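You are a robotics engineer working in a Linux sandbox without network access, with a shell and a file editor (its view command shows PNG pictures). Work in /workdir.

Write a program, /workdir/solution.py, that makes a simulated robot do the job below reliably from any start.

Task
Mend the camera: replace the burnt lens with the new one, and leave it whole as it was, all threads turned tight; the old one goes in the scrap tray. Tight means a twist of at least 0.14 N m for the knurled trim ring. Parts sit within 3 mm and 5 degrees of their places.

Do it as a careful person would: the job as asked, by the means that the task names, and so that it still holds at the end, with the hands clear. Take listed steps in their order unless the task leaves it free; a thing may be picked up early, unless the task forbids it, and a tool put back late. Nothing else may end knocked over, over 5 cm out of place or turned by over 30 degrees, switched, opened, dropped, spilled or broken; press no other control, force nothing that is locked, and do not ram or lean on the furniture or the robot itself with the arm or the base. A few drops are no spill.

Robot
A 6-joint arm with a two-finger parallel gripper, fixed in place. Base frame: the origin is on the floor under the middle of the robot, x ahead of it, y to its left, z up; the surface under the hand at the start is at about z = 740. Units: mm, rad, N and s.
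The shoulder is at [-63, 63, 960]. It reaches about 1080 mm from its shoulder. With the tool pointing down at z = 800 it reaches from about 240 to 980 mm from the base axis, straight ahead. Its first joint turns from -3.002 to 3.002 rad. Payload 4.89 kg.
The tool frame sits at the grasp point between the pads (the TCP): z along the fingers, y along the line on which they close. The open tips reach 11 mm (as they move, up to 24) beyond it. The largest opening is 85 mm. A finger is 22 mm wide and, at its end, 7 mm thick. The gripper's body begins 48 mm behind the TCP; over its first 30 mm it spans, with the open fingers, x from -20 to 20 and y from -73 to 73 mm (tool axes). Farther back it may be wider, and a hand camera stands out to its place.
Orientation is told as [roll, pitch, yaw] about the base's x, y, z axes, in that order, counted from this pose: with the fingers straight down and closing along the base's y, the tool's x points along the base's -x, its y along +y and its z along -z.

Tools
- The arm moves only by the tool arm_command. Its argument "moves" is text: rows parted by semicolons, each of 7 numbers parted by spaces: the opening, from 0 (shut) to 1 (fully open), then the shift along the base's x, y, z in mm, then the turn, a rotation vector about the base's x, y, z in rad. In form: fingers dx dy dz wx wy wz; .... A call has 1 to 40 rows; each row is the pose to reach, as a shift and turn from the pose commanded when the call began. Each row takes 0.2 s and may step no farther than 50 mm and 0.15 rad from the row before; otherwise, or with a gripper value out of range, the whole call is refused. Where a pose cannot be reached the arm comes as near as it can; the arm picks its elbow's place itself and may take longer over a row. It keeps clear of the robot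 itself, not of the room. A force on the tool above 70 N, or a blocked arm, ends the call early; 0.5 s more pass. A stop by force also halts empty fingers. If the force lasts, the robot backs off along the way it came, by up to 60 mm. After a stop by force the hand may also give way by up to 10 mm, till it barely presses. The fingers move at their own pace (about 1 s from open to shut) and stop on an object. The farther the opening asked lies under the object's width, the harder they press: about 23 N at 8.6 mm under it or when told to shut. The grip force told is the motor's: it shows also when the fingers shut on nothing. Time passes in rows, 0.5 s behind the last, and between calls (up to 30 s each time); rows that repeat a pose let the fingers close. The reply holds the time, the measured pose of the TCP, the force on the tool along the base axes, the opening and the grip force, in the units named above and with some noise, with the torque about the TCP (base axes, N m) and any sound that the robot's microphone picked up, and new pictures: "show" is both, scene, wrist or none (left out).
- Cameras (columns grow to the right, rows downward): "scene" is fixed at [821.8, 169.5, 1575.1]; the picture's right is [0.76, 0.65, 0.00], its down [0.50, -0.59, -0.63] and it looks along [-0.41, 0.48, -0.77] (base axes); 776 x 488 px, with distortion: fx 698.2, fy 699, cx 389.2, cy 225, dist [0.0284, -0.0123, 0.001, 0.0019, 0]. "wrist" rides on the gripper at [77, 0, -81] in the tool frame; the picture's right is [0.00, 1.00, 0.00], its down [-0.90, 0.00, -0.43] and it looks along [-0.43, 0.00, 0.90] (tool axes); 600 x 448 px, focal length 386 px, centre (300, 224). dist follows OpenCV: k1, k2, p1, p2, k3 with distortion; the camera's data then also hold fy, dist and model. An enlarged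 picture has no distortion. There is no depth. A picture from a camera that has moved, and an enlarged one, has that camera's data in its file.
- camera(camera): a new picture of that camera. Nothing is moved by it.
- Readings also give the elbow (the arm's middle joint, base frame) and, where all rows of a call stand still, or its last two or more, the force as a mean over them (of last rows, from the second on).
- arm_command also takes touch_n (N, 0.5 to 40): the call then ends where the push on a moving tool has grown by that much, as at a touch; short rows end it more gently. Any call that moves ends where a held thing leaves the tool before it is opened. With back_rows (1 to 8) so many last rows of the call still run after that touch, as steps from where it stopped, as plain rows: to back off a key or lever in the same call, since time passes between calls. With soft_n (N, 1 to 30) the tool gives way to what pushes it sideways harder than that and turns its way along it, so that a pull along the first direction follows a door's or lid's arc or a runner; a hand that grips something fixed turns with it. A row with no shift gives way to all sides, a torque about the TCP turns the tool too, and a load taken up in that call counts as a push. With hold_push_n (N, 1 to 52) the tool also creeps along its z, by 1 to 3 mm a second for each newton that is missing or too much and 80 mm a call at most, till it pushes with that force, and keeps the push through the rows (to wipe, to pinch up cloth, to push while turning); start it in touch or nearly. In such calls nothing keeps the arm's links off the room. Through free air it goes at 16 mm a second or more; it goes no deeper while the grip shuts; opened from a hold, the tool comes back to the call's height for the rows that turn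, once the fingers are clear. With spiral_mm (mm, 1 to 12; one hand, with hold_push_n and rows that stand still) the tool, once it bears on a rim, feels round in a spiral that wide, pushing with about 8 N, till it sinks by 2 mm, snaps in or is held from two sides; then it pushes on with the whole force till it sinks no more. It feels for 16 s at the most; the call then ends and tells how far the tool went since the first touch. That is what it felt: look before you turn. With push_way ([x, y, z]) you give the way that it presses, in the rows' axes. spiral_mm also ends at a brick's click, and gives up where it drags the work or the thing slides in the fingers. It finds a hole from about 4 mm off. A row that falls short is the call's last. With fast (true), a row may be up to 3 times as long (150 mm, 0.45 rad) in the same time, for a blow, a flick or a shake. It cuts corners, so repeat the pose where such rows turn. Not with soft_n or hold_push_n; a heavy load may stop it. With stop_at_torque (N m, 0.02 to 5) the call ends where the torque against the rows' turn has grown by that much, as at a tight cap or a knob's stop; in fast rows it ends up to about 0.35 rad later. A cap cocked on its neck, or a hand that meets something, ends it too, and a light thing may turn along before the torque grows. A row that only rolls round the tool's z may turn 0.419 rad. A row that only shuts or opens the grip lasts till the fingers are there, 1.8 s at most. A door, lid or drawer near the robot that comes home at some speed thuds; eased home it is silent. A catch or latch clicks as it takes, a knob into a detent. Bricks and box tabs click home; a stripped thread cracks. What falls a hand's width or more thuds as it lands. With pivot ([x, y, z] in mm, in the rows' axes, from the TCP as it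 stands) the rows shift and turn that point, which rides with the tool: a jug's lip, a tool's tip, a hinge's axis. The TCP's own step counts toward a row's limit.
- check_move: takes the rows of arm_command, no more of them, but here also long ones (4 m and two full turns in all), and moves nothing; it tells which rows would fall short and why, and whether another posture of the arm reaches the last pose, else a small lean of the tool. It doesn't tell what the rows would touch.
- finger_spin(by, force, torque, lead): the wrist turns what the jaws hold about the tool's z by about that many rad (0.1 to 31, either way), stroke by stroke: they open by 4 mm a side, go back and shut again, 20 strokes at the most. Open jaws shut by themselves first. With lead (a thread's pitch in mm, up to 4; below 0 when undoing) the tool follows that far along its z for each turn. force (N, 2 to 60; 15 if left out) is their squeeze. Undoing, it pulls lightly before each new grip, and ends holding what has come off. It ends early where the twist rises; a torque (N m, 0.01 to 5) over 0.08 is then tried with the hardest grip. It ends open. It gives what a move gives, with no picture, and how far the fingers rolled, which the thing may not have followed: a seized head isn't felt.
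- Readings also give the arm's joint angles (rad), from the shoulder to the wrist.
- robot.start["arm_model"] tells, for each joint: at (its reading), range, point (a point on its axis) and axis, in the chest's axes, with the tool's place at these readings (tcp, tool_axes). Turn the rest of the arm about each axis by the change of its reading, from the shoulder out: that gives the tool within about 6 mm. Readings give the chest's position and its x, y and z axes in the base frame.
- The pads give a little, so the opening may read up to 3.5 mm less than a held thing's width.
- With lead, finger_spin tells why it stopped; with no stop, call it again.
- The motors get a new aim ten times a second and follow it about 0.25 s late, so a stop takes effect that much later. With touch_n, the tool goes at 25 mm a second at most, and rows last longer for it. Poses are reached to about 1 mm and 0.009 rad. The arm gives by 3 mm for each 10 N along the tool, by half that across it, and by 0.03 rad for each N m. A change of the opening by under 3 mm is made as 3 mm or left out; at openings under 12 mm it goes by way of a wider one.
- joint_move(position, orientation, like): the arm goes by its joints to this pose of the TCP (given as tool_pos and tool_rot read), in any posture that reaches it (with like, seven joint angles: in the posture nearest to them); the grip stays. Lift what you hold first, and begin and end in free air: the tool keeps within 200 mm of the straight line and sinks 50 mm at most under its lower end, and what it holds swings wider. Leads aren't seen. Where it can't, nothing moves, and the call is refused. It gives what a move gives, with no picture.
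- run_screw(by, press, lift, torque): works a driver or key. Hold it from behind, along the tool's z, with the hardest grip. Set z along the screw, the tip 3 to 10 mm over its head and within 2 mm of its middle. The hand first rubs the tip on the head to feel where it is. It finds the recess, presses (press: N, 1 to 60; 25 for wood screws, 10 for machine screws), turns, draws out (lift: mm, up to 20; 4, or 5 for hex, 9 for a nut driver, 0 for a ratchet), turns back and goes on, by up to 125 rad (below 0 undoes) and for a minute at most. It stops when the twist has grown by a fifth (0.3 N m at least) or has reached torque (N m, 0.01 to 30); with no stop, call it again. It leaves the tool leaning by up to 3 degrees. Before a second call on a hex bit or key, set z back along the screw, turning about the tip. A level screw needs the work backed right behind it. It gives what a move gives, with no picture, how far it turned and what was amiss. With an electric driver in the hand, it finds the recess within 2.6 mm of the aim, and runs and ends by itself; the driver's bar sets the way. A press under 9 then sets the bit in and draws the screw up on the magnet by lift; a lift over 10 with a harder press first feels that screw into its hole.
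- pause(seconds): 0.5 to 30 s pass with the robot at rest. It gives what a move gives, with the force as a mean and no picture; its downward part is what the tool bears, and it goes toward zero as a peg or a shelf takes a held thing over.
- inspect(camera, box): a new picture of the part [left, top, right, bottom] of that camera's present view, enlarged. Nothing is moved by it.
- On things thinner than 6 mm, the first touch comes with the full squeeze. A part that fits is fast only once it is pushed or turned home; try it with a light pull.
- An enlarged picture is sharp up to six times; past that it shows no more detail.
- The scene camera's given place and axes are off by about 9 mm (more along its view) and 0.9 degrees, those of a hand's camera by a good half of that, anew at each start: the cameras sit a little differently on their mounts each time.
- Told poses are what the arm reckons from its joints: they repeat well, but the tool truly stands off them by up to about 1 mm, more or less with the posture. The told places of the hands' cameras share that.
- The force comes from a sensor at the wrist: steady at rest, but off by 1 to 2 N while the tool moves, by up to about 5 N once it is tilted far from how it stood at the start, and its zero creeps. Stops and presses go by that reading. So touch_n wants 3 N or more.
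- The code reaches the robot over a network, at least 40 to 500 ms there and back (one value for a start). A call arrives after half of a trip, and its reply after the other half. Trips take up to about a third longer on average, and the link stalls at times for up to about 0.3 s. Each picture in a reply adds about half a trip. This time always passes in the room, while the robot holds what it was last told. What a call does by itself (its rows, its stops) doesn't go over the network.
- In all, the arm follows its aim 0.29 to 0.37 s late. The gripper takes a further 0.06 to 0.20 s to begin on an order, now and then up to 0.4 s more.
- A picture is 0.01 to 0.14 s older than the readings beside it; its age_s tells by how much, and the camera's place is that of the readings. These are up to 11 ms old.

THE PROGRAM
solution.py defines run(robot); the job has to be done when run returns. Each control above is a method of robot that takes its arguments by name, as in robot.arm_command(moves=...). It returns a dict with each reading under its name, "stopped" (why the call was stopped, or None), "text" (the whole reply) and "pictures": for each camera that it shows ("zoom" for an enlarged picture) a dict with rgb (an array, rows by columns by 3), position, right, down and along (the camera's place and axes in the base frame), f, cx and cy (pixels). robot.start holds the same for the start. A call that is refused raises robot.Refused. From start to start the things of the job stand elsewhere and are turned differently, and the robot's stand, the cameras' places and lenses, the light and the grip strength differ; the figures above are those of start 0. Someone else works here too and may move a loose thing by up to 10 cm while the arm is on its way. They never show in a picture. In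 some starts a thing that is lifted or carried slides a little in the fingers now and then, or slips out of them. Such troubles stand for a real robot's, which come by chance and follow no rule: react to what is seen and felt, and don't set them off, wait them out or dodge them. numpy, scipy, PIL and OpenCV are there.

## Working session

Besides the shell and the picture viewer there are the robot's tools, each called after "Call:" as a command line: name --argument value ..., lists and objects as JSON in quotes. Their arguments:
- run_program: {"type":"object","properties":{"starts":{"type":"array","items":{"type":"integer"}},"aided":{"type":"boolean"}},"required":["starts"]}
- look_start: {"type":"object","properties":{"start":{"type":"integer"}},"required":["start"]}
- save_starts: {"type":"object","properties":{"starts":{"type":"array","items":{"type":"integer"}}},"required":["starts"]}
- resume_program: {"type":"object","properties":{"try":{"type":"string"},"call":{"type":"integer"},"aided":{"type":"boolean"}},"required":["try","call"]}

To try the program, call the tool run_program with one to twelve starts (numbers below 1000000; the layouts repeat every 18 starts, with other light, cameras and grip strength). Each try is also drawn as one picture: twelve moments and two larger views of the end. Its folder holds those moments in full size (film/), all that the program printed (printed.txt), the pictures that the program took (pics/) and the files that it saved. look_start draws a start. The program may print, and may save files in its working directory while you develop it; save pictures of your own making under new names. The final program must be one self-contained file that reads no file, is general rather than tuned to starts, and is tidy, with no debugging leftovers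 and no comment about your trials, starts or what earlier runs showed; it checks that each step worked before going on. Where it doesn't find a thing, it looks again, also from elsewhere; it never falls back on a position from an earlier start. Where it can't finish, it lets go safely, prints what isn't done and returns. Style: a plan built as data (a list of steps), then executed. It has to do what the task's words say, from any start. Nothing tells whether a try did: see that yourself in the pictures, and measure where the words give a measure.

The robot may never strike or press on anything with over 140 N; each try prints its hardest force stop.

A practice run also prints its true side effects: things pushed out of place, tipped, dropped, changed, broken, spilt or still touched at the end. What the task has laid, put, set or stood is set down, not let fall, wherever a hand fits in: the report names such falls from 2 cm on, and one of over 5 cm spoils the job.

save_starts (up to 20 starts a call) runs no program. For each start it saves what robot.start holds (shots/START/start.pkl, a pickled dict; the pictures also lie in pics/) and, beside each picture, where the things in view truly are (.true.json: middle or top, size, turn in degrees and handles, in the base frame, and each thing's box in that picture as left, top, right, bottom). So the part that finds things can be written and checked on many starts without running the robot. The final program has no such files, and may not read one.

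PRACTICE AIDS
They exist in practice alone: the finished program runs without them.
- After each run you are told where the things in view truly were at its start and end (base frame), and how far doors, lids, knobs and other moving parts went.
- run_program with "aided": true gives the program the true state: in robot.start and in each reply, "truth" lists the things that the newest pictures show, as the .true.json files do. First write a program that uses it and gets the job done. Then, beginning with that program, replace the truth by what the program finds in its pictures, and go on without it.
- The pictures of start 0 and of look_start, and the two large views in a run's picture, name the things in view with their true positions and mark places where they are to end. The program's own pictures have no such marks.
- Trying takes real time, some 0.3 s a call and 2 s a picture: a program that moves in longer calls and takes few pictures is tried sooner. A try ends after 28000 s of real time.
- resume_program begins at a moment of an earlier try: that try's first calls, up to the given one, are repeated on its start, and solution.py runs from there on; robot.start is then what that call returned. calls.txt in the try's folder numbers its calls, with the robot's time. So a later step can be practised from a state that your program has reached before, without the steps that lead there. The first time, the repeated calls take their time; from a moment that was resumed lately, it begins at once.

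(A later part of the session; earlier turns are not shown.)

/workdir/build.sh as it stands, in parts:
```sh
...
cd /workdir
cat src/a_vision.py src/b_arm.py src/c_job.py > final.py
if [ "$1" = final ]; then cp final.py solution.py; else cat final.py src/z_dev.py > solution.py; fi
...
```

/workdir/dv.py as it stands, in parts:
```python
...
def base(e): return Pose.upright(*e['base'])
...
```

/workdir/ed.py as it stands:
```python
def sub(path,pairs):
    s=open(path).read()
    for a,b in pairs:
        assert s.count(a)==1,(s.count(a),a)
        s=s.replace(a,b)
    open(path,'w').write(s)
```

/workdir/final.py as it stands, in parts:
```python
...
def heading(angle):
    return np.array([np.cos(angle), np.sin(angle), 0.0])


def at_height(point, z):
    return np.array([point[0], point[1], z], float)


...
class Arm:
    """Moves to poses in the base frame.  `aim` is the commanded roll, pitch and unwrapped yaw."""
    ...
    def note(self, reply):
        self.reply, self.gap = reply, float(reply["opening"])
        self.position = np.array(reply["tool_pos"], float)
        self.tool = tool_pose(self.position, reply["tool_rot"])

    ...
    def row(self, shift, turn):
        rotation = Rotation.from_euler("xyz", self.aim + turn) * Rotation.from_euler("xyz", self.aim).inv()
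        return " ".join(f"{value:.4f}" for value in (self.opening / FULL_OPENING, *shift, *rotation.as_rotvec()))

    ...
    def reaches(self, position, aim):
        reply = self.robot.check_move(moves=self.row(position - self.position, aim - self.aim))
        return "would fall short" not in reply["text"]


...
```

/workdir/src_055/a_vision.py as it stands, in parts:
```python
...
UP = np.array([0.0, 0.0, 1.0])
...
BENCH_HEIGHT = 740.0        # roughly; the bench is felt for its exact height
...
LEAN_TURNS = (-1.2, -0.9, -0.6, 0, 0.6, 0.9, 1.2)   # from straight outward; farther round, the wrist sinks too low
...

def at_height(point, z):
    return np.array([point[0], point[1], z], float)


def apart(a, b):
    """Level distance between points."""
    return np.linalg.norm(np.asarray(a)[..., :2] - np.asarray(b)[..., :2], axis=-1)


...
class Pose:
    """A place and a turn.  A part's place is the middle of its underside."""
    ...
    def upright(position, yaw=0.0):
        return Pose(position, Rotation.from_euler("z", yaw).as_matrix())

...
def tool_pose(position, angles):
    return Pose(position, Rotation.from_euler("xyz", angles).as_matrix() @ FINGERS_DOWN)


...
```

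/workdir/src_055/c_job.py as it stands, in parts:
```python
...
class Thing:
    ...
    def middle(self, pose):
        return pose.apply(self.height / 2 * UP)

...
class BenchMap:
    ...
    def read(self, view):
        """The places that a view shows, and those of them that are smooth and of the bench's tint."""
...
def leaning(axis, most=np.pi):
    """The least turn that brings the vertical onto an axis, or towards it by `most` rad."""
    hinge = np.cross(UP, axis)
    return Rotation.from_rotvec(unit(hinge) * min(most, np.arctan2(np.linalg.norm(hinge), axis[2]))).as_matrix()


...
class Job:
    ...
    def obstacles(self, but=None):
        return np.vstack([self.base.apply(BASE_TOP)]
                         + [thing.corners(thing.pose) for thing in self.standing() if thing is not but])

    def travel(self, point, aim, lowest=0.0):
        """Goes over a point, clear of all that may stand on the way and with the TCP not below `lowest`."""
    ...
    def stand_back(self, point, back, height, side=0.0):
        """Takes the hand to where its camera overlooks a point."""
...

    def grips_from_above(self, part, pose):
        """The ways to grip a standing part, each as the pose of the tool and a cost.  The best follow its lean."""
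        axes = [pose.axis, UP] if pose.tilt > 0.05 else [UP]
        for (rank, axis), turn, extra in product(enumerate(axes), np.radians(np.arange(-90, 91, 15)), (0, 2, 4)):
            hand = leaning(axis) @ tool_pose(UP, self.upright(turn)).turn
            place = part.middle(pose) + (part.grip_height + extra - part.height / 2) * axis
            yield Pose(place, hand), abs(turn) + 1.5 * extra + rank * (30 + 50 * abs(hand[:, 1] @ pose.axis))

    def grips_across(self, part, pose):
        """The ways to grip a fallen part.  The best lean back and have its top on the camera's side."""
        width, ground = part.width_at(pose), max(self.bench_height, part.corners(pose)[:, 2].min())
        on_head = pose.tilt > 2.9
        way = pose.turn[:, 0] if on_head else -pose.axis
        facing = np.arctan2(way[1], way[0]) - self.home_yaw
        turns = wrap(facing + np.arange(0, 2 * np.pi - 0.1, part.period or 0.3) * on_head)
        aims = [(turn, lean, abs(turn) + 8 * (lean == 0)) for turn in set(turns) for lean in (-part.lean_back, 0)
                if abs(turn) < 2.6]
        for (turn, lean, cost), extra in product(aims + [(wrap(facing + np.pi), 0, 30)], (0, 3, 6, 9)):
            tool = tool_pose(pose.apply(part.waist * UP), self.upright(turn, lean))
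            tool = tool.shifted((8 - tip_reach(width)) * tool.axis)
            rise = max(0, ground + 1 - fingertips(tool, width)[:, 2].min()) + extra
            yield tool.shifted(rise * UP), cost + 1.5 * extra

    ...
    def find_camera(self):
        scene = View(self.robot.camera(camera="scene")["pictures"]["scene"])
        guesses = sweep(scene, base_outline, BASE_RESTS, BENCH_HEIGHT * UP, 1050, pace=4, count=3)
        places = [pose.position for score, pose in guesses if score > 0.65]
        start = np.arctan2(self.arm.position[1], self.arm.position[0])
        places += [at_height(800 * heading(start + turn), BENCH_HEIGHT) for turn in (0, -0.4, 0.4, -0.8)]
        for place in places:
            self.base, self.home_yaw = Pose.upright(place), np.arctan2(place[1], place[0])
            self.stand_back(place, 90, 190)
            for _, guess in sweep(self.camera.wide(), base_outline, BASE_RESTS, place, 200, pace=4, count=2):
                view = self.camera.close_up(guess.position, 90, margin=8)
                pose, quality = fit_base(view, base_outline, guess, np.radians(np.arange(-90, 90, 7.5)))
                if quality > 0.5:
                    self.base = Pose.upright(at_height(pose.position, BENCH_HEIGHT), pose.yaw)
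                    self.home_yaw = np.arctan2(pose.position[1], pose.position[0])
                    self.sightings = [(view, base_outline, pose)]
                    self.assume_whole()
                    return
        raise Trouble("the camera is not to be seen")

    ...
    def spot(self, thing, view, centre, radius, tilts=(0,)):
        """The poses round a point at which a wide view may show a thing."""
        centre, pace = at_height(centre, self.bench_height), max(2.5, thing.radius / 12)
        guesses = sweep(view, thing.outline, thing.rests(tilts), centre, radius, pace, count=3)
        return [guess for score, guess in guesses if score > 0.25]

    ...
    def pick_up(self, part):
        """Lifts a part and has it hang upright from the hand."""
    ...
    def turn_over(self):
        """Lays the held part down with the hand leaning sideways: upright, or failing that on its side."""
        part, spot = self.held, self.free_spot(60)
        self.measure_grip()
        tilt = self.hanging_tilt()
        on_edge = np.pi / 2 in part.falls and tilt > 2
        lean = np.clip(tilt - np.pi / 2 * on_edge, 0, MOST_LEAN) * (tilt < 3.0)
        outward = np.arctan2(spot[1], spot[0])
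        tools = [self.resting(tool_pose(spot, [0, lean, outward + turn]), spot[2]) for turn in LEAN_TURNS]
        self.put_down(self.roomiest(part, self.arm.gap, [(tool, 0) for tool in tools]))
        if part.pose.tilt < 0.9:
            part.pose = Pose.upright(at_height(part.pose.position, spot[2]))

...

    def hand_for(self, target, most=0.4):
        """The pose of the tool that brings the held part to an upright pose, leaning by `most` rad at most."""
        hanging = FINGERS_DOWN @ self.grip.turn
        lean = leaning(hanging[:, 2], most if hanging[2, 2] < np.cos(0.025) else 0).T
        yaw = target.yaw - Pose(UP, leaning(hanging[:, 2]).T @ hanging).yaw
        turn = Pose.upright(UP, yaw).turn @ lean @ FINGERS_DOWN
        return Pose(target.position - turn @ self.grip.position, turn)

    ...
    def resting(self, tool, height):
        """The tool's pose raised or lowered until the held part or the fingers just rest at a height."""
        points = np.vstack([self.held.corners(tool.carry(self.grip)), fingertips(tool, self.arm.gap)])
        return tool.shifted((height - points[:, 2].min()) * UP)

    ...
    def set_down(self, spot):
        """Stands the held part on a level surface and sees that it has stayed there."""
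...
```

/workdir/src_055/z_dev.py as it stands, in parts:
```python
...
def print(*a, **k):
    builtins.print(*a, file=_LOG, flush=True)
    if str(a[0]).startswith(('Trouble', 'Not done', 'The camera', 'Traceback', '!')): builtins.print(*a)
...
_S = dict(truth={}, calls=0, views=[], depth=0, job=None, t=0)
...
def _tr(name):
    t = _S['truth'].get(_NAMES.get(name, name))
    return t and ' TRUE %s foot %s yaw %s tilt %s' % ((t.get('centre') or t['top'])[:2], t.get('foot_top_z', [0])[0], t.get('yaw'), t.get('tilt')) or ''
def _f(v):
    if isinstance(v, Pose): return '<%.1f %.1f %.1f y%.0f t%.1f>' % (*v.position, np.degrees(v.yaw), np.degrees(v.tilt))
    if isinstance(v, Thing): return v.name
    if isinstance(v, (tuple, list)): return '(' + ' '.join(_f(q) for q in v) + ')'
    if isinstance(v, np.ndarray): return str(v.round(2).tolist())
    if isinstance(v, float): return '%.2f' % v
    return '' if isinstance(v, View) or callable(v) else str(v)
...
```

```bash
cd /workdir && ./build.sh final >/dev/null; cat >> solution.py <<'E'


def run(robot):
    arm = Arm(robot)
    for ang in (0.86,):
        for z in (764, 844):
            for lean in (0, 0.15, 0.25, 0.35, 0.45):
                lo, hi = 900, 1150
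                while hi - lo > 3:
                    mid = (lo + hi) / 2
                    if arm.reaches(at_height(mid * heading(ang), z), np.array([0, -lean, ang])):
                        lo = mid
                    else:
                        hi = mid
                print(ang, z, lean, round(lo))
    print(robot.check_move(moves=arm.row(at_height(1000 * heading(0.86), 764) - arm.position, np.array([0, 0, 0.86]) - arm.aim))["text"])
E
cat h_near.py; cat h_drop.py | head -60; cat src/z_dev.py | head -135
```

```text
# ---- awkward drop test
_D = {}
def _let_fall(job, part, key):
    rng = _D.setdefault('rng', np.random.default_rng(abs(hash(tuple(job.base.position.round(3)))) % 2**32))
    if _D.get((part.name, key)): return
    job.pick_up(part)
    if rng.random() < 0.7: p = job.base.position + rng.uniform(25, 70) * heading(rng.uniform(0, 6.3))
    else: p = job.tray.pose.apply(rectangle(60, 55, 20)[0][rng.integers(80)])
    job.travel(p, job.upright(rng.uniform(-.5, .5)), job.bench_height + rng.uniform(80, 110))
    _D[part.name, key] = 1
    job.arm.set_fingers(85)
    print('! FELL', part.name, (p - job.base.position).round(), 'call', _S['calls'])
    raise Trouble('test')
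_srch = Job.search
def _sw(self, thing):
    c = _S['calls']
    try: _srch(self, thing)
    finally: print('! searched', thing.name, c, '->', _S['calls'], _f(thing.pose), (thing.middle(thing.pose) - self.base.position).round(), _tr(thing.name))
Job.search = _sw
_plan0 = _plan
def _plan(job):
    s = _plan0(job); T = lambda p, n: [('drop ' + p.name, _let_fall, p, k) for k in range(n)]
    return s[:8] + T(job.old_lens, 2) + s[8:10] + T(job.new_lens, 2) + [s[10]] + T(job.lamp, 1) + [s[11]] + T(job.dome, 1) + [s[12]] + T(job.trim, 1) + s[13:]

# ---- drop test
_D = dict(rng=None, todo=None, n=0)
_getattr = _Robot.__getattr__
def _ga(s, n):
    g = _getattr(s, n)
    if n != 'arm_command': return g
    def h(**k):
        j = _S['job']
        if _D['rng'] is None:
            _D['rng'] = rng = np.random.default_rng(abs(hash(tuple(s.start['force']) + tuple(s.start['tool_pos']))) % 2**32)
            _D['todo'] = {int(i): int(rng.integers(0, 3)) for i in rng.choice(DROP_STEPS, DROPS, replace=False)}
        rows = [[float(v) for v in r.split()] for r in k['moves'].split(';')]
        st = _S.get('step')
        if j and j.held and j.arm.gripping and st in _D['todo'] and np.linalg.norm(rows[-1][1:4]) > 12 and rows[-1][3] > -3:
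            _D['todo'][st] -= 1
            if _D['todo'][st] < 0 or np.linalg.norm(rows[-1][1:3]) > 100 and _D['rng'].random() < .6:
                del _D['todo'][st]
                i = int(_D['rng'].integers(0, len(rows) - 1)); o = min(1, (j.held.width + 8) / 85)
                new = rows[:i] + [[o] + rows[min(m, i + 2, len(rows) - 1)][1:] for m in range(i, i + 6)]
                r = g(moves=';'.join(' '.join('%.4f' % v for v in q) for q in new[:40]))
                p = tool_pose(r['tool_pos'], r['tool_rot']).carry(j.grip).position - j.base.position
                r = g(moves=';'.join(['%.4f 0 0 0 0 0 0' % rows[0][0]] * 2))
                print('! DROP', j.held.name, 'at', p.round(0), 'call', _S['calls'])
                r = dict(r); r['stopped'] = 'test drop'
                return r
        return g(**k)
    return h
_Robot.__getattr__ = _ga
_srch = Job.search
def _sw(self, thing):
    c = _S['calls']
    try: _srch(self, thing)
    finally: print('! searched', thing.name, c, '->', _S['calls'], _f(thing.pose), _tr(thing.name))
Job.search = _sw
DROP_STEPS, DROPS = [5, 6, 7, 8, 10, 11, 12, 13], 2


# ---- practice only
import pickle, time, traceback
_run = run
import builtins
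_LOG = open('log.txt', 'w')
def print(*a, **k):
    builtins.print(*a, file=_LOG, flush=True)
    if str(a[0]).startswith(('Trouble', 'Not done', 'The camera', 'Traceback', '!')): builtins.print(*a)
_NAMES = {"trim ring": "knurled trim ring", "dome": "clear dome", "scrap tray": "wdc scrap"}
_S = dict(truth={}, calls=0, views=[], depth=0, job=None, t=0)
class _Robot:
    def __init__(s, r):
        s.r = r; s.Refused = r.Refused; s.start = RESUME['reply'] if RESUME else r.start; s.seen(r.start)
    def seen(s, r):
        _S['t'] = r.get('time_s', _S['t'])
        for t in r.get('truth') or []:
            o = _S['truth'].get(t['name']); j = _S['job']
            k = 'centre' if 'centre' in t else 'top'
            h = j and j.held and _NAMES.get(j.held.name, j.held.name)
            if o and t['name'] not in (h, 'leaflet', _S.get('lastheld')) and k in t and np.linalg.norm(np.subtract(o[k], t[k])) > 5:
                print('   MOVED', t['name'], o[k], '->', t[k], t.get('yaw'), t.get('tilt'), 'call', _S['calls'])
            _S['truth'][t['name']] = t
        if _S['job'] and r.get('pictures'): _S['lastheld'] = _S['job'].held and _NAMES.get(_S['job'].held.name, _S['job'].held.name)
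    def __getattr__(s, n):
        f = getattr(s.r, n)
        def g(**k):
            _S['calls'] += 1
            r = f(**k); s.seen(r)
            if n == 'finger_spin': print('   spin', k, r['stopped'], r['tool_pos'], r['tool_rot'], r.get('fingers rolled'), r['opening'])
            elif r.get('stopped'): print('   stop@%d' % _S['calls'], r['stopped'].replace('the force on the tool changed by as much as was asked', 'touch').split('; the commanded')[0][:150], r['tool_pos'], r['force'], r['opening'])
            if n != 'check_move':
                for l in r['text'].split('\n'):
                    if 'sound' in l or 'heard' in l or 'out of reach' in l or 'microphone' in l: print('   note@%d' % _S['calls'], l[:140])
            return r
        return g
def _tr(name):
    t = _S['truth'].get(_NAMES.get(name, name))
    return t and ' TRUE %s foot %s yaw %s tilt %s' % ((t.get('centre') or t['top'])[:2], t.get('foot_top_z', [0])[0], t.get('yaw'), t.get('tilt')) or ''
def _f(v):
    if isinstance(v, Pose): return '<%.1f %.1f %.1f y%.0f t%.1f>' % (*v.position, np.degrees(v.yaw), np.degrees(v.tilt))
    if isinstance(v, Thing): return v.name
    if isinstance(v, (tuple, list)): return '(' + ' '.join(_f(q) for q in v) + ')'
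    if isinstance(v, np.ndarray): return str(v.round(2).tolist())
    if isinstance(v, float): return '%.2f' % v
    return '' if isinstance(v, View) or callable(v) else str(v)
def _wrap(name):
    f = getattr(Job, name)
    def g(self, *a, **k):
        _S['q'] = []
        r = f(self, *a, **k)
        th = next((q for q in a if isinstance(q, Thing)), self.held)
        if name == 'measure_grip':
            ax = self.grip.axis
            print('   grip@%d' % _S['calls'], th.name, '[%.2f %.2f %.2f]' % tuple(self.grip.position), 'pitch %.1f roll %.1f' % (np.degrees(np.arctan2(ax[0], -ax[2])), np.degrees(ax[1])), 'q', _S['q'], 'gap', self.arm.gap, 'gf', self.arm.reply.get('grip_force'), _f(self.held_pose()), _tr(th.name))
        elif name == 'free_spot': print('   spot@%d' % _S['calls'], _f(r))
        else: print('   %s@%d' % (name, _S['calls']), th and th.name, _f(r), 'q', _S['q'], _tr(th.name) if th else '')
        return r
    setattr(Job, name, g)
for _n in ('examine', 'check_mounted', 'measure_grip', 'free_spot'): _wrap(_n)
_sd = Job.sight_dome
def _sdw(self, view):
    _S['q'] = []; r = _sd(self, view); print('   dome@%d' % _S['calls'], r, (self.dome.pose.position - self.base.position).round(2), _S['q'], _tr('dome')); return r
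Job.sight_dome = _sdw
_lu = Job.line_up
def _luw(self, seat, offset, tol):
    r = _lu(self, seat, offset, tol); g = self.held.guide; c = (g.pose if g else self.base).position; a = heading(self.arm.aim[2]); d = self.held_pose().position - c
    print('   lined@%d' % _S['calls'], r, 'ahead %.2f side %.2f' % (d @ a, d @ np.cross(UP, a)), 'foot %.1f' % (self.held_pose().position[2] - self.bench_height)); return r
Job.line_up = _luw
_rel = Job.release
def _relw(self):
    print('   release@%d' % _S['calls'], self.held.name, (self.held_pose().position - self.base.position).round(1)); _rel(self)
Job.release = _relw
_bf = best_fit
def best_fit(*a, **k):
    r = _bf(*a, **k); _S.setdefault('q', []).append(round(r[1], 2)); return r
_ff = fit_fallen
def fit_fallen(*a, **k):
    r = _ff(*a, **k); _S.setdefault('q', []).append('F%.2f' % r[1]); return r
_cal = calibrate
def calibrate(*a, **k):
    r = _cal(*a, **k); print('   cal', r[0].round(3).tolist(), _f(r[1]), np.round(r[2], 2)); return r
_view = WristCamera.view
def _v(self, picture, margin):
    n = _S['calls']; j = _S['job']
    cv2.imwrite('v%03d.png' % n, np.asarray(picture['rgb'])[..., ::-1])
    _S['views'].append(dict(call=n, file='v%03d.png' % n, pic={k: np.array(v).tolist() for k, v in picture.items() if k != 'rgb'}, fix=self.fix.tolist(), tool=self.arm.reply['tool_pos'], rot=self.arm.reply['tool_rot'], gap=self.arm.gap, margin=margin, truth=dict(_S['truth']), held=j.held and j.held.name, base=j.base and [j.base.position.tolist(), j.base.yaw], grip=j.held and [j.grip.position.tolist(), j.grip.turn.tolist()]))
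    return _view(self, picture, margin)
WristCamera.view = _v
_init = Job.__init__
def _i(self, robot): _init(self, robot); _S['job'] = self
Job.__init__ = _i
_plan = plan
def _pk(p): return p and (p.position.tolist(), p.turn.tolist())
def _un(p): return p and Pose(*p)
def _save(j, index):
    b = j.bench
    st = dict(index=index, fix=j.camera.fix.tolist(), base=_pk(j.base), home_yaw=float(j.home_yaw), held=j.held and j.held.name, grip=_pk(j.grip), aim=j.arm.aim.tolist(), opening=j.arm.opening, reply={k: j.arm.reply[k] for k in ('opening', 'tool_pos', 'tool_rot', 'joint angles', 'grip_force')},
              things={t.name: (_pk(t.pose), (isinstance(t, Part) or None), _pk(getattr(t, 'home', None))) for t in j.things}, truth=_S['truth'],
              bench=b and (b.cells[140, 140].tolist(), np.packbits(b.seen).tobytes(), np.packbits(b.plain).tobytes(), b.tint.tolist()))
    pickle.dump(st, open('state%03d.pkl' % _S['calls'], 'wb'))
def _load(j, st):
    j.camera.fix = np.array(st['fix']); j.base = _un(st['base']); j.home_yaw = st['home_yaw']; j.grip = _un(st['grip']); j.arm.aim = np.array(st['aim']); j.arm.opening = st['opening']
    for t in j.things:
        p, m, h = st['things'][t.name]; t.pose = _un(p)
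        if m is not None: t.home = _un(h)
        if t.name == st['held']: j.held = t; j.arm.gripping = True
    c, seen, plain, tint = st['bench']; b = j.bench = BenchMap(np.array(c)); b.tint = np.array(tint)
    b.seen, b.plain = (np.unpackbits(np.frombuffer(q, np.uint8))[:b.seen.size].reshape(b.seen.shape) > 0 for q in (seen, plain))
    _S['truth'] = st['truth']
    j.measure_socket_done = True
RESUME = None
def HOOK(job, steps): pass
def plan(job):
    def named(i, d, f):
        def g(*a):
            print('== %s @%d t=%.0f cpu=%.0f' % (d, _S['calls'], _S['t'], time.process_time())); _S['step'] = i; _save(job, i); return f(*a)
        return g
    steps = [(d, named(i, d, f), *a) for i, (d, f, *a) in enumerate(_plan(job))]
    if RESUME:
        _load(job, RESUME); steps = steps[RESUME['index']:]
        steps = HOOK(job, steps) or steps
    return steps
_stock = Job.take_stock
def _ts(self):
    _save(self, _S['step']); print('   stock@%d' % _S['calls'], self.held and self.held.name, self.arm.position, self.arm.gap, self.arm.reply.get('grip_force')); _stock(self)
Job.take_stock = _ts
def run(robot):
    try: _run(_Robot(robot))
    except Exception: print(traceback.format_exc())
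    finally:
        pickle.dump(_S['views'], open('views.pkl', 'wb'))
        b = _S['job'].bench
        if b is not None: cv2.imwrite('map.png', np.dstack([b.seen * 80, b.plain * 120, np.clip(b.room() * 3, 0, 255)]).astype(np.uint8))
```

Call:
run_program --starts '[3]'

```text
start 3: the program ran to its end; ended at 16 s after 71 calls; force stops 0; side effects: none; picture: runs/063_start3/film.png
truly, at the start (base frame, mm): new lens middle [723.0, 554.0, 752.0], turned -93.0 degrees; lamp ring middle [660.0, 660.0, 776.0], turned 0.0 degrees; clear dome middle [660.0, 660.0, 792.0], turned 0.0 degrees; knurled trim ring middle [660.0, 660.0, 774.0], turned 0.0 degrees; burnt lens middle [660.0, 660.0, 778.0], turned 0.0 degrees; wdc scrap top [567.0, 510.0, 744.0], turned -9.0 degrees
truly, at the end (base frame, mm): new lens middle [723.0, 554.0, 752.0], turned -93.0 degrees; lamp ring middle [660.0, 660.0, 776.0], turned 0.0 degrees; clear dome middle [660.0, 660.0, 792.0], turned 0.0 degrees; knurled trim ring middle [660.0, 660.0, 774.0], turned 0.0 degrees; burnt lens middle [660.0, 660.0, 778.0], turned 0.0 degrees; wdc scrap top [567.0, 510.0, 744.0], turned -9.0 degrees
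0.86 764 0 966
0.86 764 0.15 1002
0.86 764 0.25 1025
0.86 764 0.35 1045
0.86 764 0.45 1062
0.86 844 0 959
0.86 844 0.15 996
0.86 844 0.25 1019
0.86 844 0.35 1041
0.86 844 0.45 1060
would fall short: row 1 (row 1: joint 3 at its end (1 is at the shoulder); short by 45.0 mm and 0.052 rad; no clear posture reaches the last pose from here; it does with the tool turned by [0.401, -0.349, 0.0] rad about the base axes)
```

```bash
cd /workdir && python3 - <<'E'
from ed import sub
sub('src/c_job.py', [
('''    def grips_from_above(self, part, pose):
        """The ways to grip a standing part, each as the pose of the tool and a cost.  The best follow its lean."""
        axes = [pose.axis, UP] if pose.tilt > 0.05 else [UP]
        for (rank, axis), turn, extra in product(enumerate(axes), np.radians(np.arange(-90, 91, 15)), (0, 2, 4)):
            hand = leaning(axis) @ tool_pose(UP, self.upright(turn)).turn
            place = part.middle(pose) + (part.grip_height + extra - part.height / 2) * axis
            yield Pose(place, hand), abs(turn) + 1.5 * extra + rank * (30 + 50 * abs(hand[:, 1] @ pose.axis))
''',
'''    def stretch(self, point):
        """By how much the hand has to lean outwards to reach a point with something to spare."""
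        beyond = point + 15 * heading(bearing(point)) + 100 * UP
        leans = (lean for lean in (0, 0.15, 0.25, 0.35) if self.arm.reaches(beyond, [0, -lean, bearing(point)]))
        return next(leans, 0.45)

    def grips_from_above(self, part, pose):
        """The ways to grip a standing part, each as the pose of the tool and a cost.  The best follow its lean."""
        axes = [pose.axis, UP] if pose.tilt > 0.05 else [UP]
        lean, turns = self.stretch(pose.position), np.radians(np.arange(-90, 91, 15))
        if lean:
            turns = bearing(pose.position) - self.home_yaw + 0.4 * turns
        for (rank, axis), turn, extra in product(enumerate(axes), turns, (0, 2, 4)):
            hand = leaning(axis) @ tool_pose(UP, self.upright(turn, -lean)).turn
            place = part.middle(pose) + (part.grip_height + extra + 6 * lean - part.height / 2) * axis
            cost = abs(turn) + 1.5 * extra + rank * (30 + 50 * abs(hand[:, 1] @ pose.axis))
            yield Pose(place - 9 * (hand[:, 2] + axis), hand), cost
'''),
('def hand_for(self, target, most=0.4):', 'def hand_for(self, target, most=0.5):'),
("start = np.arctan2(self.arm.position[1], self.arm.position[0])\n        places += [at_height(800 * heading(start + turn), BENCH_HEIGHT) for turn in (0, -0.4, 0.4, -0.8)]",
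 "start = bearing(self.arm.position)\n        places += [at_height(800 * heading(start + turn), BENCH_HEIGHT) for turn in (0, -0.4, 0.4, -0.8)]"),
("Pose.upright(place), np.arctan2(place[1], place[0])", "Pose.upright(place), bearing(place)"),
("self.home_yaw = np.arctan2(pose.position[1], pose.position[0])", "self.home_yaw = bearing(pose.position)"),
("facing = np.arctan2(way[1], way[0]) - self.home_yaw", "facing = bearing(way) - self.home_yaw"),
("""        outward = np.arctan2(spot[1], spot[0])
        tools = [self.resting(tool_pose(spot, [0, lean, outward + turn]), spot[2]) for turn in LEAN_TURNS]""",
"""        tools = [self.resting(tool_pose(spot, [0, lean, bearing(spot) + turn]), spot[2]) for turn in LEAN_TURNS]"""),
])
sub('src/a_vision.py', [
('''def at_height(point, z):''', '''def bearing(vector):
    return np.arctan2(vector[1], vector[0])


def at_height(point, z):'''),
])
E
cat > h_far.py <<'E'

# ---- far part test
_D = {}
def _put_far(job, part):
    rng = _D.setdefault('rng', np.random.default_rng(abs(hash(tuple(job.base.position.round(3)))) % 2**32))
    if _D.get(part.name): return
    cells, room = job.bench.cells.reshape(-1, 3), job.bench.room().ravel()
    room = np.minimum(room, cKDTree(job.obstacles(but=part)[:, :2]).query(cells[:, :2])[0])
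    R = rng.uniform(965, 1035)
    ok = (abs(apart(cells, UP) - R) < 4) & (room > part.radius + 14)
    if not ok.any():
        print('! no far place', part.name, R); _D[part.name] = 1; return
    c = cells[ok]; spot = at_height(c[np.argsort(apart(c, job.base.position))[rng.integers(0, max(1, len(c) // 2))]], job.bench_height)
    lean = job.stretch(spot)
    job.stretch = lambda p: lean
    job.pick_up(part)
    del job.stretch
    job.travel(spot, np.array([0, -lean, bearing(spot)]))
    job.set_down(spot)
    _D[part.name] = 1
    print('! FAR', part.name, spot.round(), 'R %.0f lean %.2f' % (R, lean), 'call', _S['calls'], _f(part.pose), _tr(part.name))
    job.stand_back(job.base.position, 50, 120)
    part.pose = Pose.upright(at_height(spot - (R - 925) * heading(bearing(spot)), job.bench_height), part.pose.yaw)
_srch = Job.search
def _sw(self, thing):
    c = _S['calls']
    try: _srch(self, thing)
    finally: print('! searched', thing.name, c, '->', _S['calls'], _f(thing.pose), _tr(thing.name))
Job.search = _sw
_plan0 = _plan
def _plan(job):
    s = _plan0(job); T = lambda p: [('far ' + p.name, _put_far, p)]
    return s[:10] + T(job.new_lens) + [s[10]] + T(job.lamp) + [s[11]] + T(job.dome) + [s[12]] + T(job.trim) + s[13:]
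E
grep -n "arctan2" src/*.py | grep -v z_dev; ./build.sh && cat h_far.py >> solution.py && python3 -c "import ast;ast.parse(open('solution.py').read())"
```

```text
src/a_vision.py:42:    return np.arctan2(vector[1], vector[0])
src/a_vision.py:124:        return float(np.arctan2(self.turn[1, 0] - self.turn[0, 1], self.turn[0, 0] + self.turn[1, 1]))
src/a_vision.py:262:    normal = np.repeat([heading(np.arctan2(eye[1], eye[0]) + s) for s in (-spread, spread)], count, 0)
src/c_job.py:206:    return Rotation.from_rotvec(unit(hinge) * min(most, np.arctan2(np.linalg.norm(hinge), axis[2]))).as_matrix()
src/c_job.py:645:        return np.arctan2(self.grip.axis[0], -self.grip.axis[2])
```

Call:
run_program --starts '[3,16,14,8]' --aided true

```text
start 3: the program ran to its end; ended at 873 s after 469 calls; force stops 0; side effects: none; picture: runs/064_start3/film.png
truly, at the start (base frame, mm): new lens middle [723.0, 554.0, 752.0], turned -93.0 degrees; lamp ring middle [660.0, 660.0, 776.0], turned 0.0 degrees; clear dome middle [660.0, 660.0, 792.0], turned 0.0 degrees; knurled trim ring middle [660.0, 660.0, 774.0], turned 0.0 degrees; burnt lens middle [660.0, 660.0, 778.0], turned 0.0 degrees; wdc scrap top [567.0, 510.0, 744.0], turned -9.0 degrees
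truly, at the end (base frame, mm): new lens middle [660.0, 660.0, 778.0], turned -90.0 degrees; lamp ring middle [661.0, 660.0, 776.0], turned 0.0 degrees; clear dome middle [661.0, 660.0, 792.0], turned -1.0 degrees; knurled trim ring middle [660.0, 660.0, 774.0], turned -1.0 degrees; burnt lens middle [567.0, 510.0, 756.0], turned 0.0 degrees; wdc scrap top [567.0, 510.0, 744.0], turned -9.0 degrees; scrap tray middle [567.0, 510.0, 753.0], turned -9.0 degrees; keypad board middle [310.0, 590.0, 764.0], turned 0.0 degrees; switch plate middle [310.0, 670.0, 756.0], turned 0.0 degrees; plate holder middle [310.0, 670.0, 747.0], turned 0.0 degrees; volume knob middle [310.0, 745.0, 753.0], turned 0.0 degrees; camera parts holder middle [845.0, 680.0, 743.0], turned 0.0 degrees; leaflet middle [727.0, 933.0, 873.0], turned 3.0 degrees
! FAR new lens [603. 753. 739.] R 968 lean 0.15 call 174 <602.7 753.2 739.5 y-2 t0.0>  TRUE [603.0, 753.0] foot 740.0 yaw -92.0 tilt 0
! searched new lens 182 -> 188 <602.7 753.3 739.4 y-2 t0.0>  TRUE [603.0, 753.0] foot 740.0 yaw -92.0 tilt 0
! FAR lamp ring [651. 765. 739.] R 1008 lean 0.25 call 246 <651.2 765.0 739.5 y44 t0.0>  TRUE [651.0, 765.0] foot 740.0 yaw 44.0 tilt 0
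! searched lamp ring 256 -> 262 <651.1 765.2 739.4 y44 t0.0>  TRUE [651.0, 765.0] foot 740.0 yaw 44.0 tilt 0
! FAR dome [693. 756. 739.] R 1028 lean 0.35 call 322 <692.9 757.2 739.3 y-4 t0.0>  TRUE [694.0, 757.0] foot 740.0 yaw -4.0 tilt 0
! searched dome 330 -> 340 <693.2 757.7 739.4 y-4 t0.0>  TRUE [694.0, 757.0] foot 740.0 yaw -4.0 tilt 0
! FAR trim ring [663. 768. 739.] R 1016 lean 0.35 call 398 <664.0 768.4 739.4 y-51 t0.0>  TRUE [664.0, 768.0] foot 740.0 yaw -55.0 tilt 0
! searched trim ring 408 -> 414 <663.9 768.3 739.6 y-51 t0.0>  TRUE [664.0, 768.0] foot 740.0 yaw -55.0 tilt 0
The camera is mended.

start 16: the program ran to its end; ended at 942 s after 501 calls; force stops 0; side effects: none; picture: runs/064_start16/film.png
truly, at the start (base frame, mm): new lens middle [728.0, 528.0, 752.0], turned -138.0 degrees; lamp ring middle [660.0, 660.0, 776.0], turned 0.0 degrees; clear dome middle [660.0, 660.0, 792.0], turned 0.0 degrees; knurled trim ring middle [660.0, 660.0, 774.0], turned 0.0 degrees; burnt lens middle [660.0, 660.0, 778.0], turned 0.0 degrees; wdc scrap top [503.0, 694.0, 744.0], turned -62.0 degrees; keypad board middle [310.0, 590.0, 764.0], turned 0.0 degrees; scrap tray middle [503.0, 694.0, 753.0], turned -62.0 degrees; switch plate middle [310.0, 670.0, 756.0], turned 0.0 degrees; plate holder middle [310.0, 670.0, 747.0], turned 0.0 degrees; volume knob middle [310.0, 745.0, 753.0], turned 0.0 degrees
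truly, at the end (base frame, mm): new lens middle [661.0, 660.0, 778.0], turned 180.0 degrees; lamp ring middle [661.0, 660.0, 776.0], turned 0.0 degrees; clear dome middle [660.0, 660.0, 792.0], turned 0.0 degrees; knurled trim ring middle [660.0, 660.0, 774.0], turned 0.0 degrees; burnt lens middle [503.0, 693.0, 756.0], turned 15.0 degrees; wdc scrap top [503.0, 694.0, 744.0], turned -62.0 degrees; scrap tray middle [503.0, 694.0, 753.0], turned -62.0 degrees; keypad board middle [310.0, 590.0, 764.0], turned 0.0 degrees; switch plate middle [310.0, 670.0, 756.0], turned 0.0 degrees; plate holder middle [310.0, 670.0, 747.0], turned 0.0 degrees; volume knob middle [310.0, 745.0, 753.0], turned 0.0 degrees; camera parts holder middle [845.0, 680.0, 743.0], turned 0.0 degrees; leaflet middle [662.0, 934.0, 873.0], turned 1.0 degrees
! FAR new lens [690. 753. 740.] R 1020 lean 0.35 call 181 <690.1 753.7 740.1 y35 t0.0>  TRUE [690.0, 753.0] foot 740.0 yaw -145.0 tilt 0
! searched new lens 189 -> 199 <690.4 753.9 739.8 y35 t0.0>  TRUE [690.0, 753.0] foot 740.0 yaw -145.0 tilt 0
! FAR lamp ring [627. 768. 740.] R 993 lean 0.25 call 255 <627.3 768.6 740.1 y29 t0.0>  TRUE [627.0, 768.0] foot 740.0 yaw 29.0 tilt 0
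! searched lamp ring 265 -> 271 <627.4 768.9 740.0 y29 t0.0>  TRUE [627.0, 768.0] foot 740.0 yaw 29.0 tilt 0
! searched dome 314 -> 320 <435.1 573.4 739.9 y-0 t0.0>  TRUE [435.0, 573.0] foot 740.0 yaw -1.0 tilt 0
! FAR dome [630. 756. 740.] R 981 lean 0.25 call 345 <629.8 756.7 740.0 y27 t0.0>  TRUE [630.0, 757.0] foot 740.0 yaw 26.0 tilt 0
! searched dome 355 -> 361 <630.2 757.1 739.9 y27 t0.0>  TRUE [630.0, 757.0] foot 740.0 yaw 26.0 tilt 0
! FAR trim ring [681. 762. 740.] R 1025 lean 0.35 call 429 <680.7 763.4 740.1 y5 t0.0>  TRUE [681.0, 763.0] foot 740.0 yaw 1.0 tilt 0
! searched trim ring 439 -> 445 <680.6 763.5 740.3 y5 t0.1>  TRUE [681.0, 763.0] foot 740.0 yaw 1.0 tilt 0
The camera is mended.

start 14: the program ran to its end; ended at 789 s after 424 calls; force stops 0; side effects: none; picture: runs/064_start14/film.png
truly, at the start (base frame, mm): new lens middle [456.0, 645.0, 752.0], turned -51.0 degrees; lamp ring middle [560.0, 760.0, 776.0], turned 0.0 degrees; clear dome middle [560.0, 760.0, 792.0], turned 0.0 degrees; knurled trim ring middle [560.0, 760.0, 774.0], turned 0.0 degrees; burnt lens middle [560.0, 760.0, 778.0], turned 0.0 degrees; wdc scrap top [390.0, 810.0, 744.0], turned 0.0 degrees
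truly, at the end (base frame, mm): new lens middle [560.0, 760.0, 778.0], turned -90.0 degrees; lamp ring middle [560.0, 760.0, 776.0], turned 0.0 degrees; clear dome middle [561.0, 760.0, 792.0], turned -2.0 degrees; knurled trim ring middle [560.0, 760.0, 774.0], turned -1.0 degrees; burnt lens middle [389.0, 809.0, 756.0], turned 0.0 degrees; wdc scrap top [390.0, 810.0, 744.0], turned 0.0 degrees; scrap tray middle [390.0, 810.0, 753.0], turned 0.0 degrees; keypad board middle [210.0, 690.0, 764.0], turned 0.0 degrees; switch plate middle [210.0, 770.0, 756.0], turned 0.0 degrees; plate holder middle [210.0, 770.0, 747.0], turned 0.0 degrees; camera parts holder middle [745.0, 780.0, 743.0], turned 0.0 degrees; volume knob middle [210.0, 845.0, 753.0], turned 0.0 degrees; leaflet middle [475.0, 1032.0, 873.0], turned 5.0 degrees
! FAR new lens [515. 852. 740.] R 995 lean 0.25 call 186 <515.7 852.5 739.6 y47 t0.0>  TRUE [515.0, 853.0] foot 740.0 yaw -43.0 tilt 0
! searched new lens 194 -> 200 <515.5 852.6 739.6 y47 t0.0>  TRUE [515.0, 853.0] foot 740.0 yaw -43.0 tilt 0
! FAR lamp ring [542. 876. 740.] R 1027 lean 0.45 call 253 <542.3 876.4 739.6 y9 t0.0>  TRUE [542.0, 877.0] foot 740.0 yaw 9.0 tilt 0
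! searched lamp ring 263 -> 269 <542.1 876.7 739.7 y9 t0.0>  TRUE [542.0, 877.0] foot 740.0 yaw 9.0 tilt 0
! FAR dome [509. 855. 740.] R 995 lean 0.25 call 323 <509.2 856.0 739.7 y-1 t0.0>  TRUE [510.0, 857.0] foot 740.0 yaw -2.0 tilt 0
! searched dome 333 -> 339 <509.4 856.2 739.8 y-1 t0.0>  TRUE [510.0, 857.0] foot 740.0 yaw -2.0 tilt 0
! no far place trim ring 970.3581933079028
The camera is mended.

start 8: the program ran to its end; ended at 1018 s after 505 calls; force stops 0; side effects: none; picture: runs/064_start8/film.png
truly, at the start (base frame, mm): new lens middle [492.0, 746.0, 752.0], turned -95.0 degrees; lamp ring middle [610.0, 660.0, 776.0], turned 0.0 degrees; clear dome middle [610.0, 660.0, 792.0], turned 0.0 degrees; knurled trim ring middle [610.0, 660.0, 774.0], turned 0.0 degrees; burnt lens middle [610.0, 660.0, 778.0], turned 0.0 degrees; wdc scrap top [463.0, 513.0, 744.0], turned 170.0 degrees; scrap tray middle [463.0, 513.0, 753.0], turned 170.0 degrees
truly, at the end (base frame, mm): new lens middle [610.0, 660.0, 778.0], turned -90.0 degrees; lamp ring middle [610.0, 660.0, 776.0], turned 0.0 degrees; clear dome middle [610.0, 660.0, 792.0], turned 0.0 degrees; knurled trim ring middle [610.0, 660.0, 774.0], turned -1.0 degrees; burnt lens middle [463.0, 513.0, 756.0], turned 0.0 degrees; wdc scrap top [463.0, 513.0, 744.0], turned 170.0 degrees; scrap tray middle [463.0, 513.0, 753.0], turned 170.0 degrees; keypad board middle [260.0, 590.0, 764.0], turned 0.0 degrees; switch plate middle [260.0, 670.0, 756.0], turned 0.0 degrees; plate holder middle [260.0, 670.0, 747.0], turned 0.0 degrees; volume knob middle [260.0, 745.0, 753.0], turned 0.0 degrees; camera parts holder middle [795.0, 680.0, 743.0], turned 0.0 degrees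; leaflet middle [600.0, 933.0, 873.0], turned 1.0 degrees
! FAR new lens [674. 769. 740.] R 1025 lean 0.35 call 186 <674.1 769.2 740.4 y-13 t0.0>  TRUE [673.0, 768.0] foot 740.0 yaw -103.0 tilt 0
! searched new lens 194 -> 205 <673.7 769.3 740.1 y-13 t0.0>  TRUE [673.0, 768.0] foot 740.0 yaw -103.0 tilt 0
! FAR lamp ring [644. 763. 740.] R 996 lean 0.25 call 265 <643.8 762.7 740.3 y-1 t0.0>  TRUE [643.0, 762.0] foot 740.0 yaw -1.0 tilt 0
! searched lamp ring 273 -> 284 <643.4 762.8 740.2 y-1 t0.0>  TRUE [643.0, 762.0] foot 740.0 yaw -1.0 tilt 0
! FAR dome [632. 763. 740.] R 987 lean 0.25 call 351 <632.5 763.5 740.1 y-28 t0.0>  TRUE [632.0, 763.0] foot 740.0 yaw -29.0 tilt 0
! searched dome 361 -> 368 <632.5 763.2 740.1 y-28 t0.0>  TRUE [632.0, 763.0] foot 740.0 yaw -29.0 tilt 0
! FAR trim ring [614. 772. 740.] R 989 lean 0.25 call 434 <613.7 771.4 740.4 y4 t0.0>  TRUE [613.0, 771.0] foot 740.0 yaw -1.0 tilt 0
! searched trim ring 444 -> 451 <613.4 771.6 740.4 y4 t0.0>  TRUE [613.0, 771.0] foot 740.0 yaw -1.0 tilt 0
The camera is mended.
```

```bash
cd /workdir && for s in 3 16 14 8; do echo "start $s"; awk '/^== /{if(n)print "   ",name,n" line-ups"; name=$0; n=0} /lined@/{n++} END{if(n)print "   ",name,n}' runs/064_start$s/log.txt; grep -c "note@" runs/064_start$s/log.txt; grep "note@" runs/064_start$s/log.txt | cut -c1-150 | head -5; done; sed -i 's/heading(np.arctan2(eye\[1\], eye\[0\]) + s)/heading(bearing(eye) + s)/' src/a_vision.py; ./build.sh final; awk 'length>120' solution.py; python3 -m pyflakes solution.py 2>&1 | head; md5sum solution.py; wc -l solution.py
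```

```text
start 3
    == put the new lens in @177 t=356 cpu=22 2 line-ups
    == put the lamp ring back @249 t=467 cpu=30 2 line-ups
    == put the dome back @325 t=585 cpu=37 2 line-ups
    == put the trim ring back @401 t=702 cpu=51 2 line-ups
0
start 16
    == put the new lens in @184 t=362 cpu=22 2 line-ups
    == put the lamp ring back @258 t=477 cpu=34 2 line-ups
    == put the dome back @348 t=629 cpu=57 2 line-ups
    == put the trim ring back @432 t=770 cpu=73 2 line-ups
0
start 14
    == put the new lens in @189 t=363 cpu=20 2 line-ups
    == put the lamp ring back @256 t=457 cpu=28 2 line-ups
    == put the dome back @326 t=564 cpu=38 2 line-ups
    == put the trim ring back @378 t=655 cpu=54 2 line-ups
0
start 8
    == put the new lens in @189 t=404 cpu=19 2 line-ups
    == put the lamp ring back @268 t=538 cpu=30 2 line-ups
    == put the dome back @354 t=690 cpu=43 2 line-ups
    == put the trim ring back @437 t=837 cpu=53 2 line-ups
0
python3.13: No module named pyflakes
3b1c588b1a68978702d392b1b5059f38  solution.py
1592 solution.py
```

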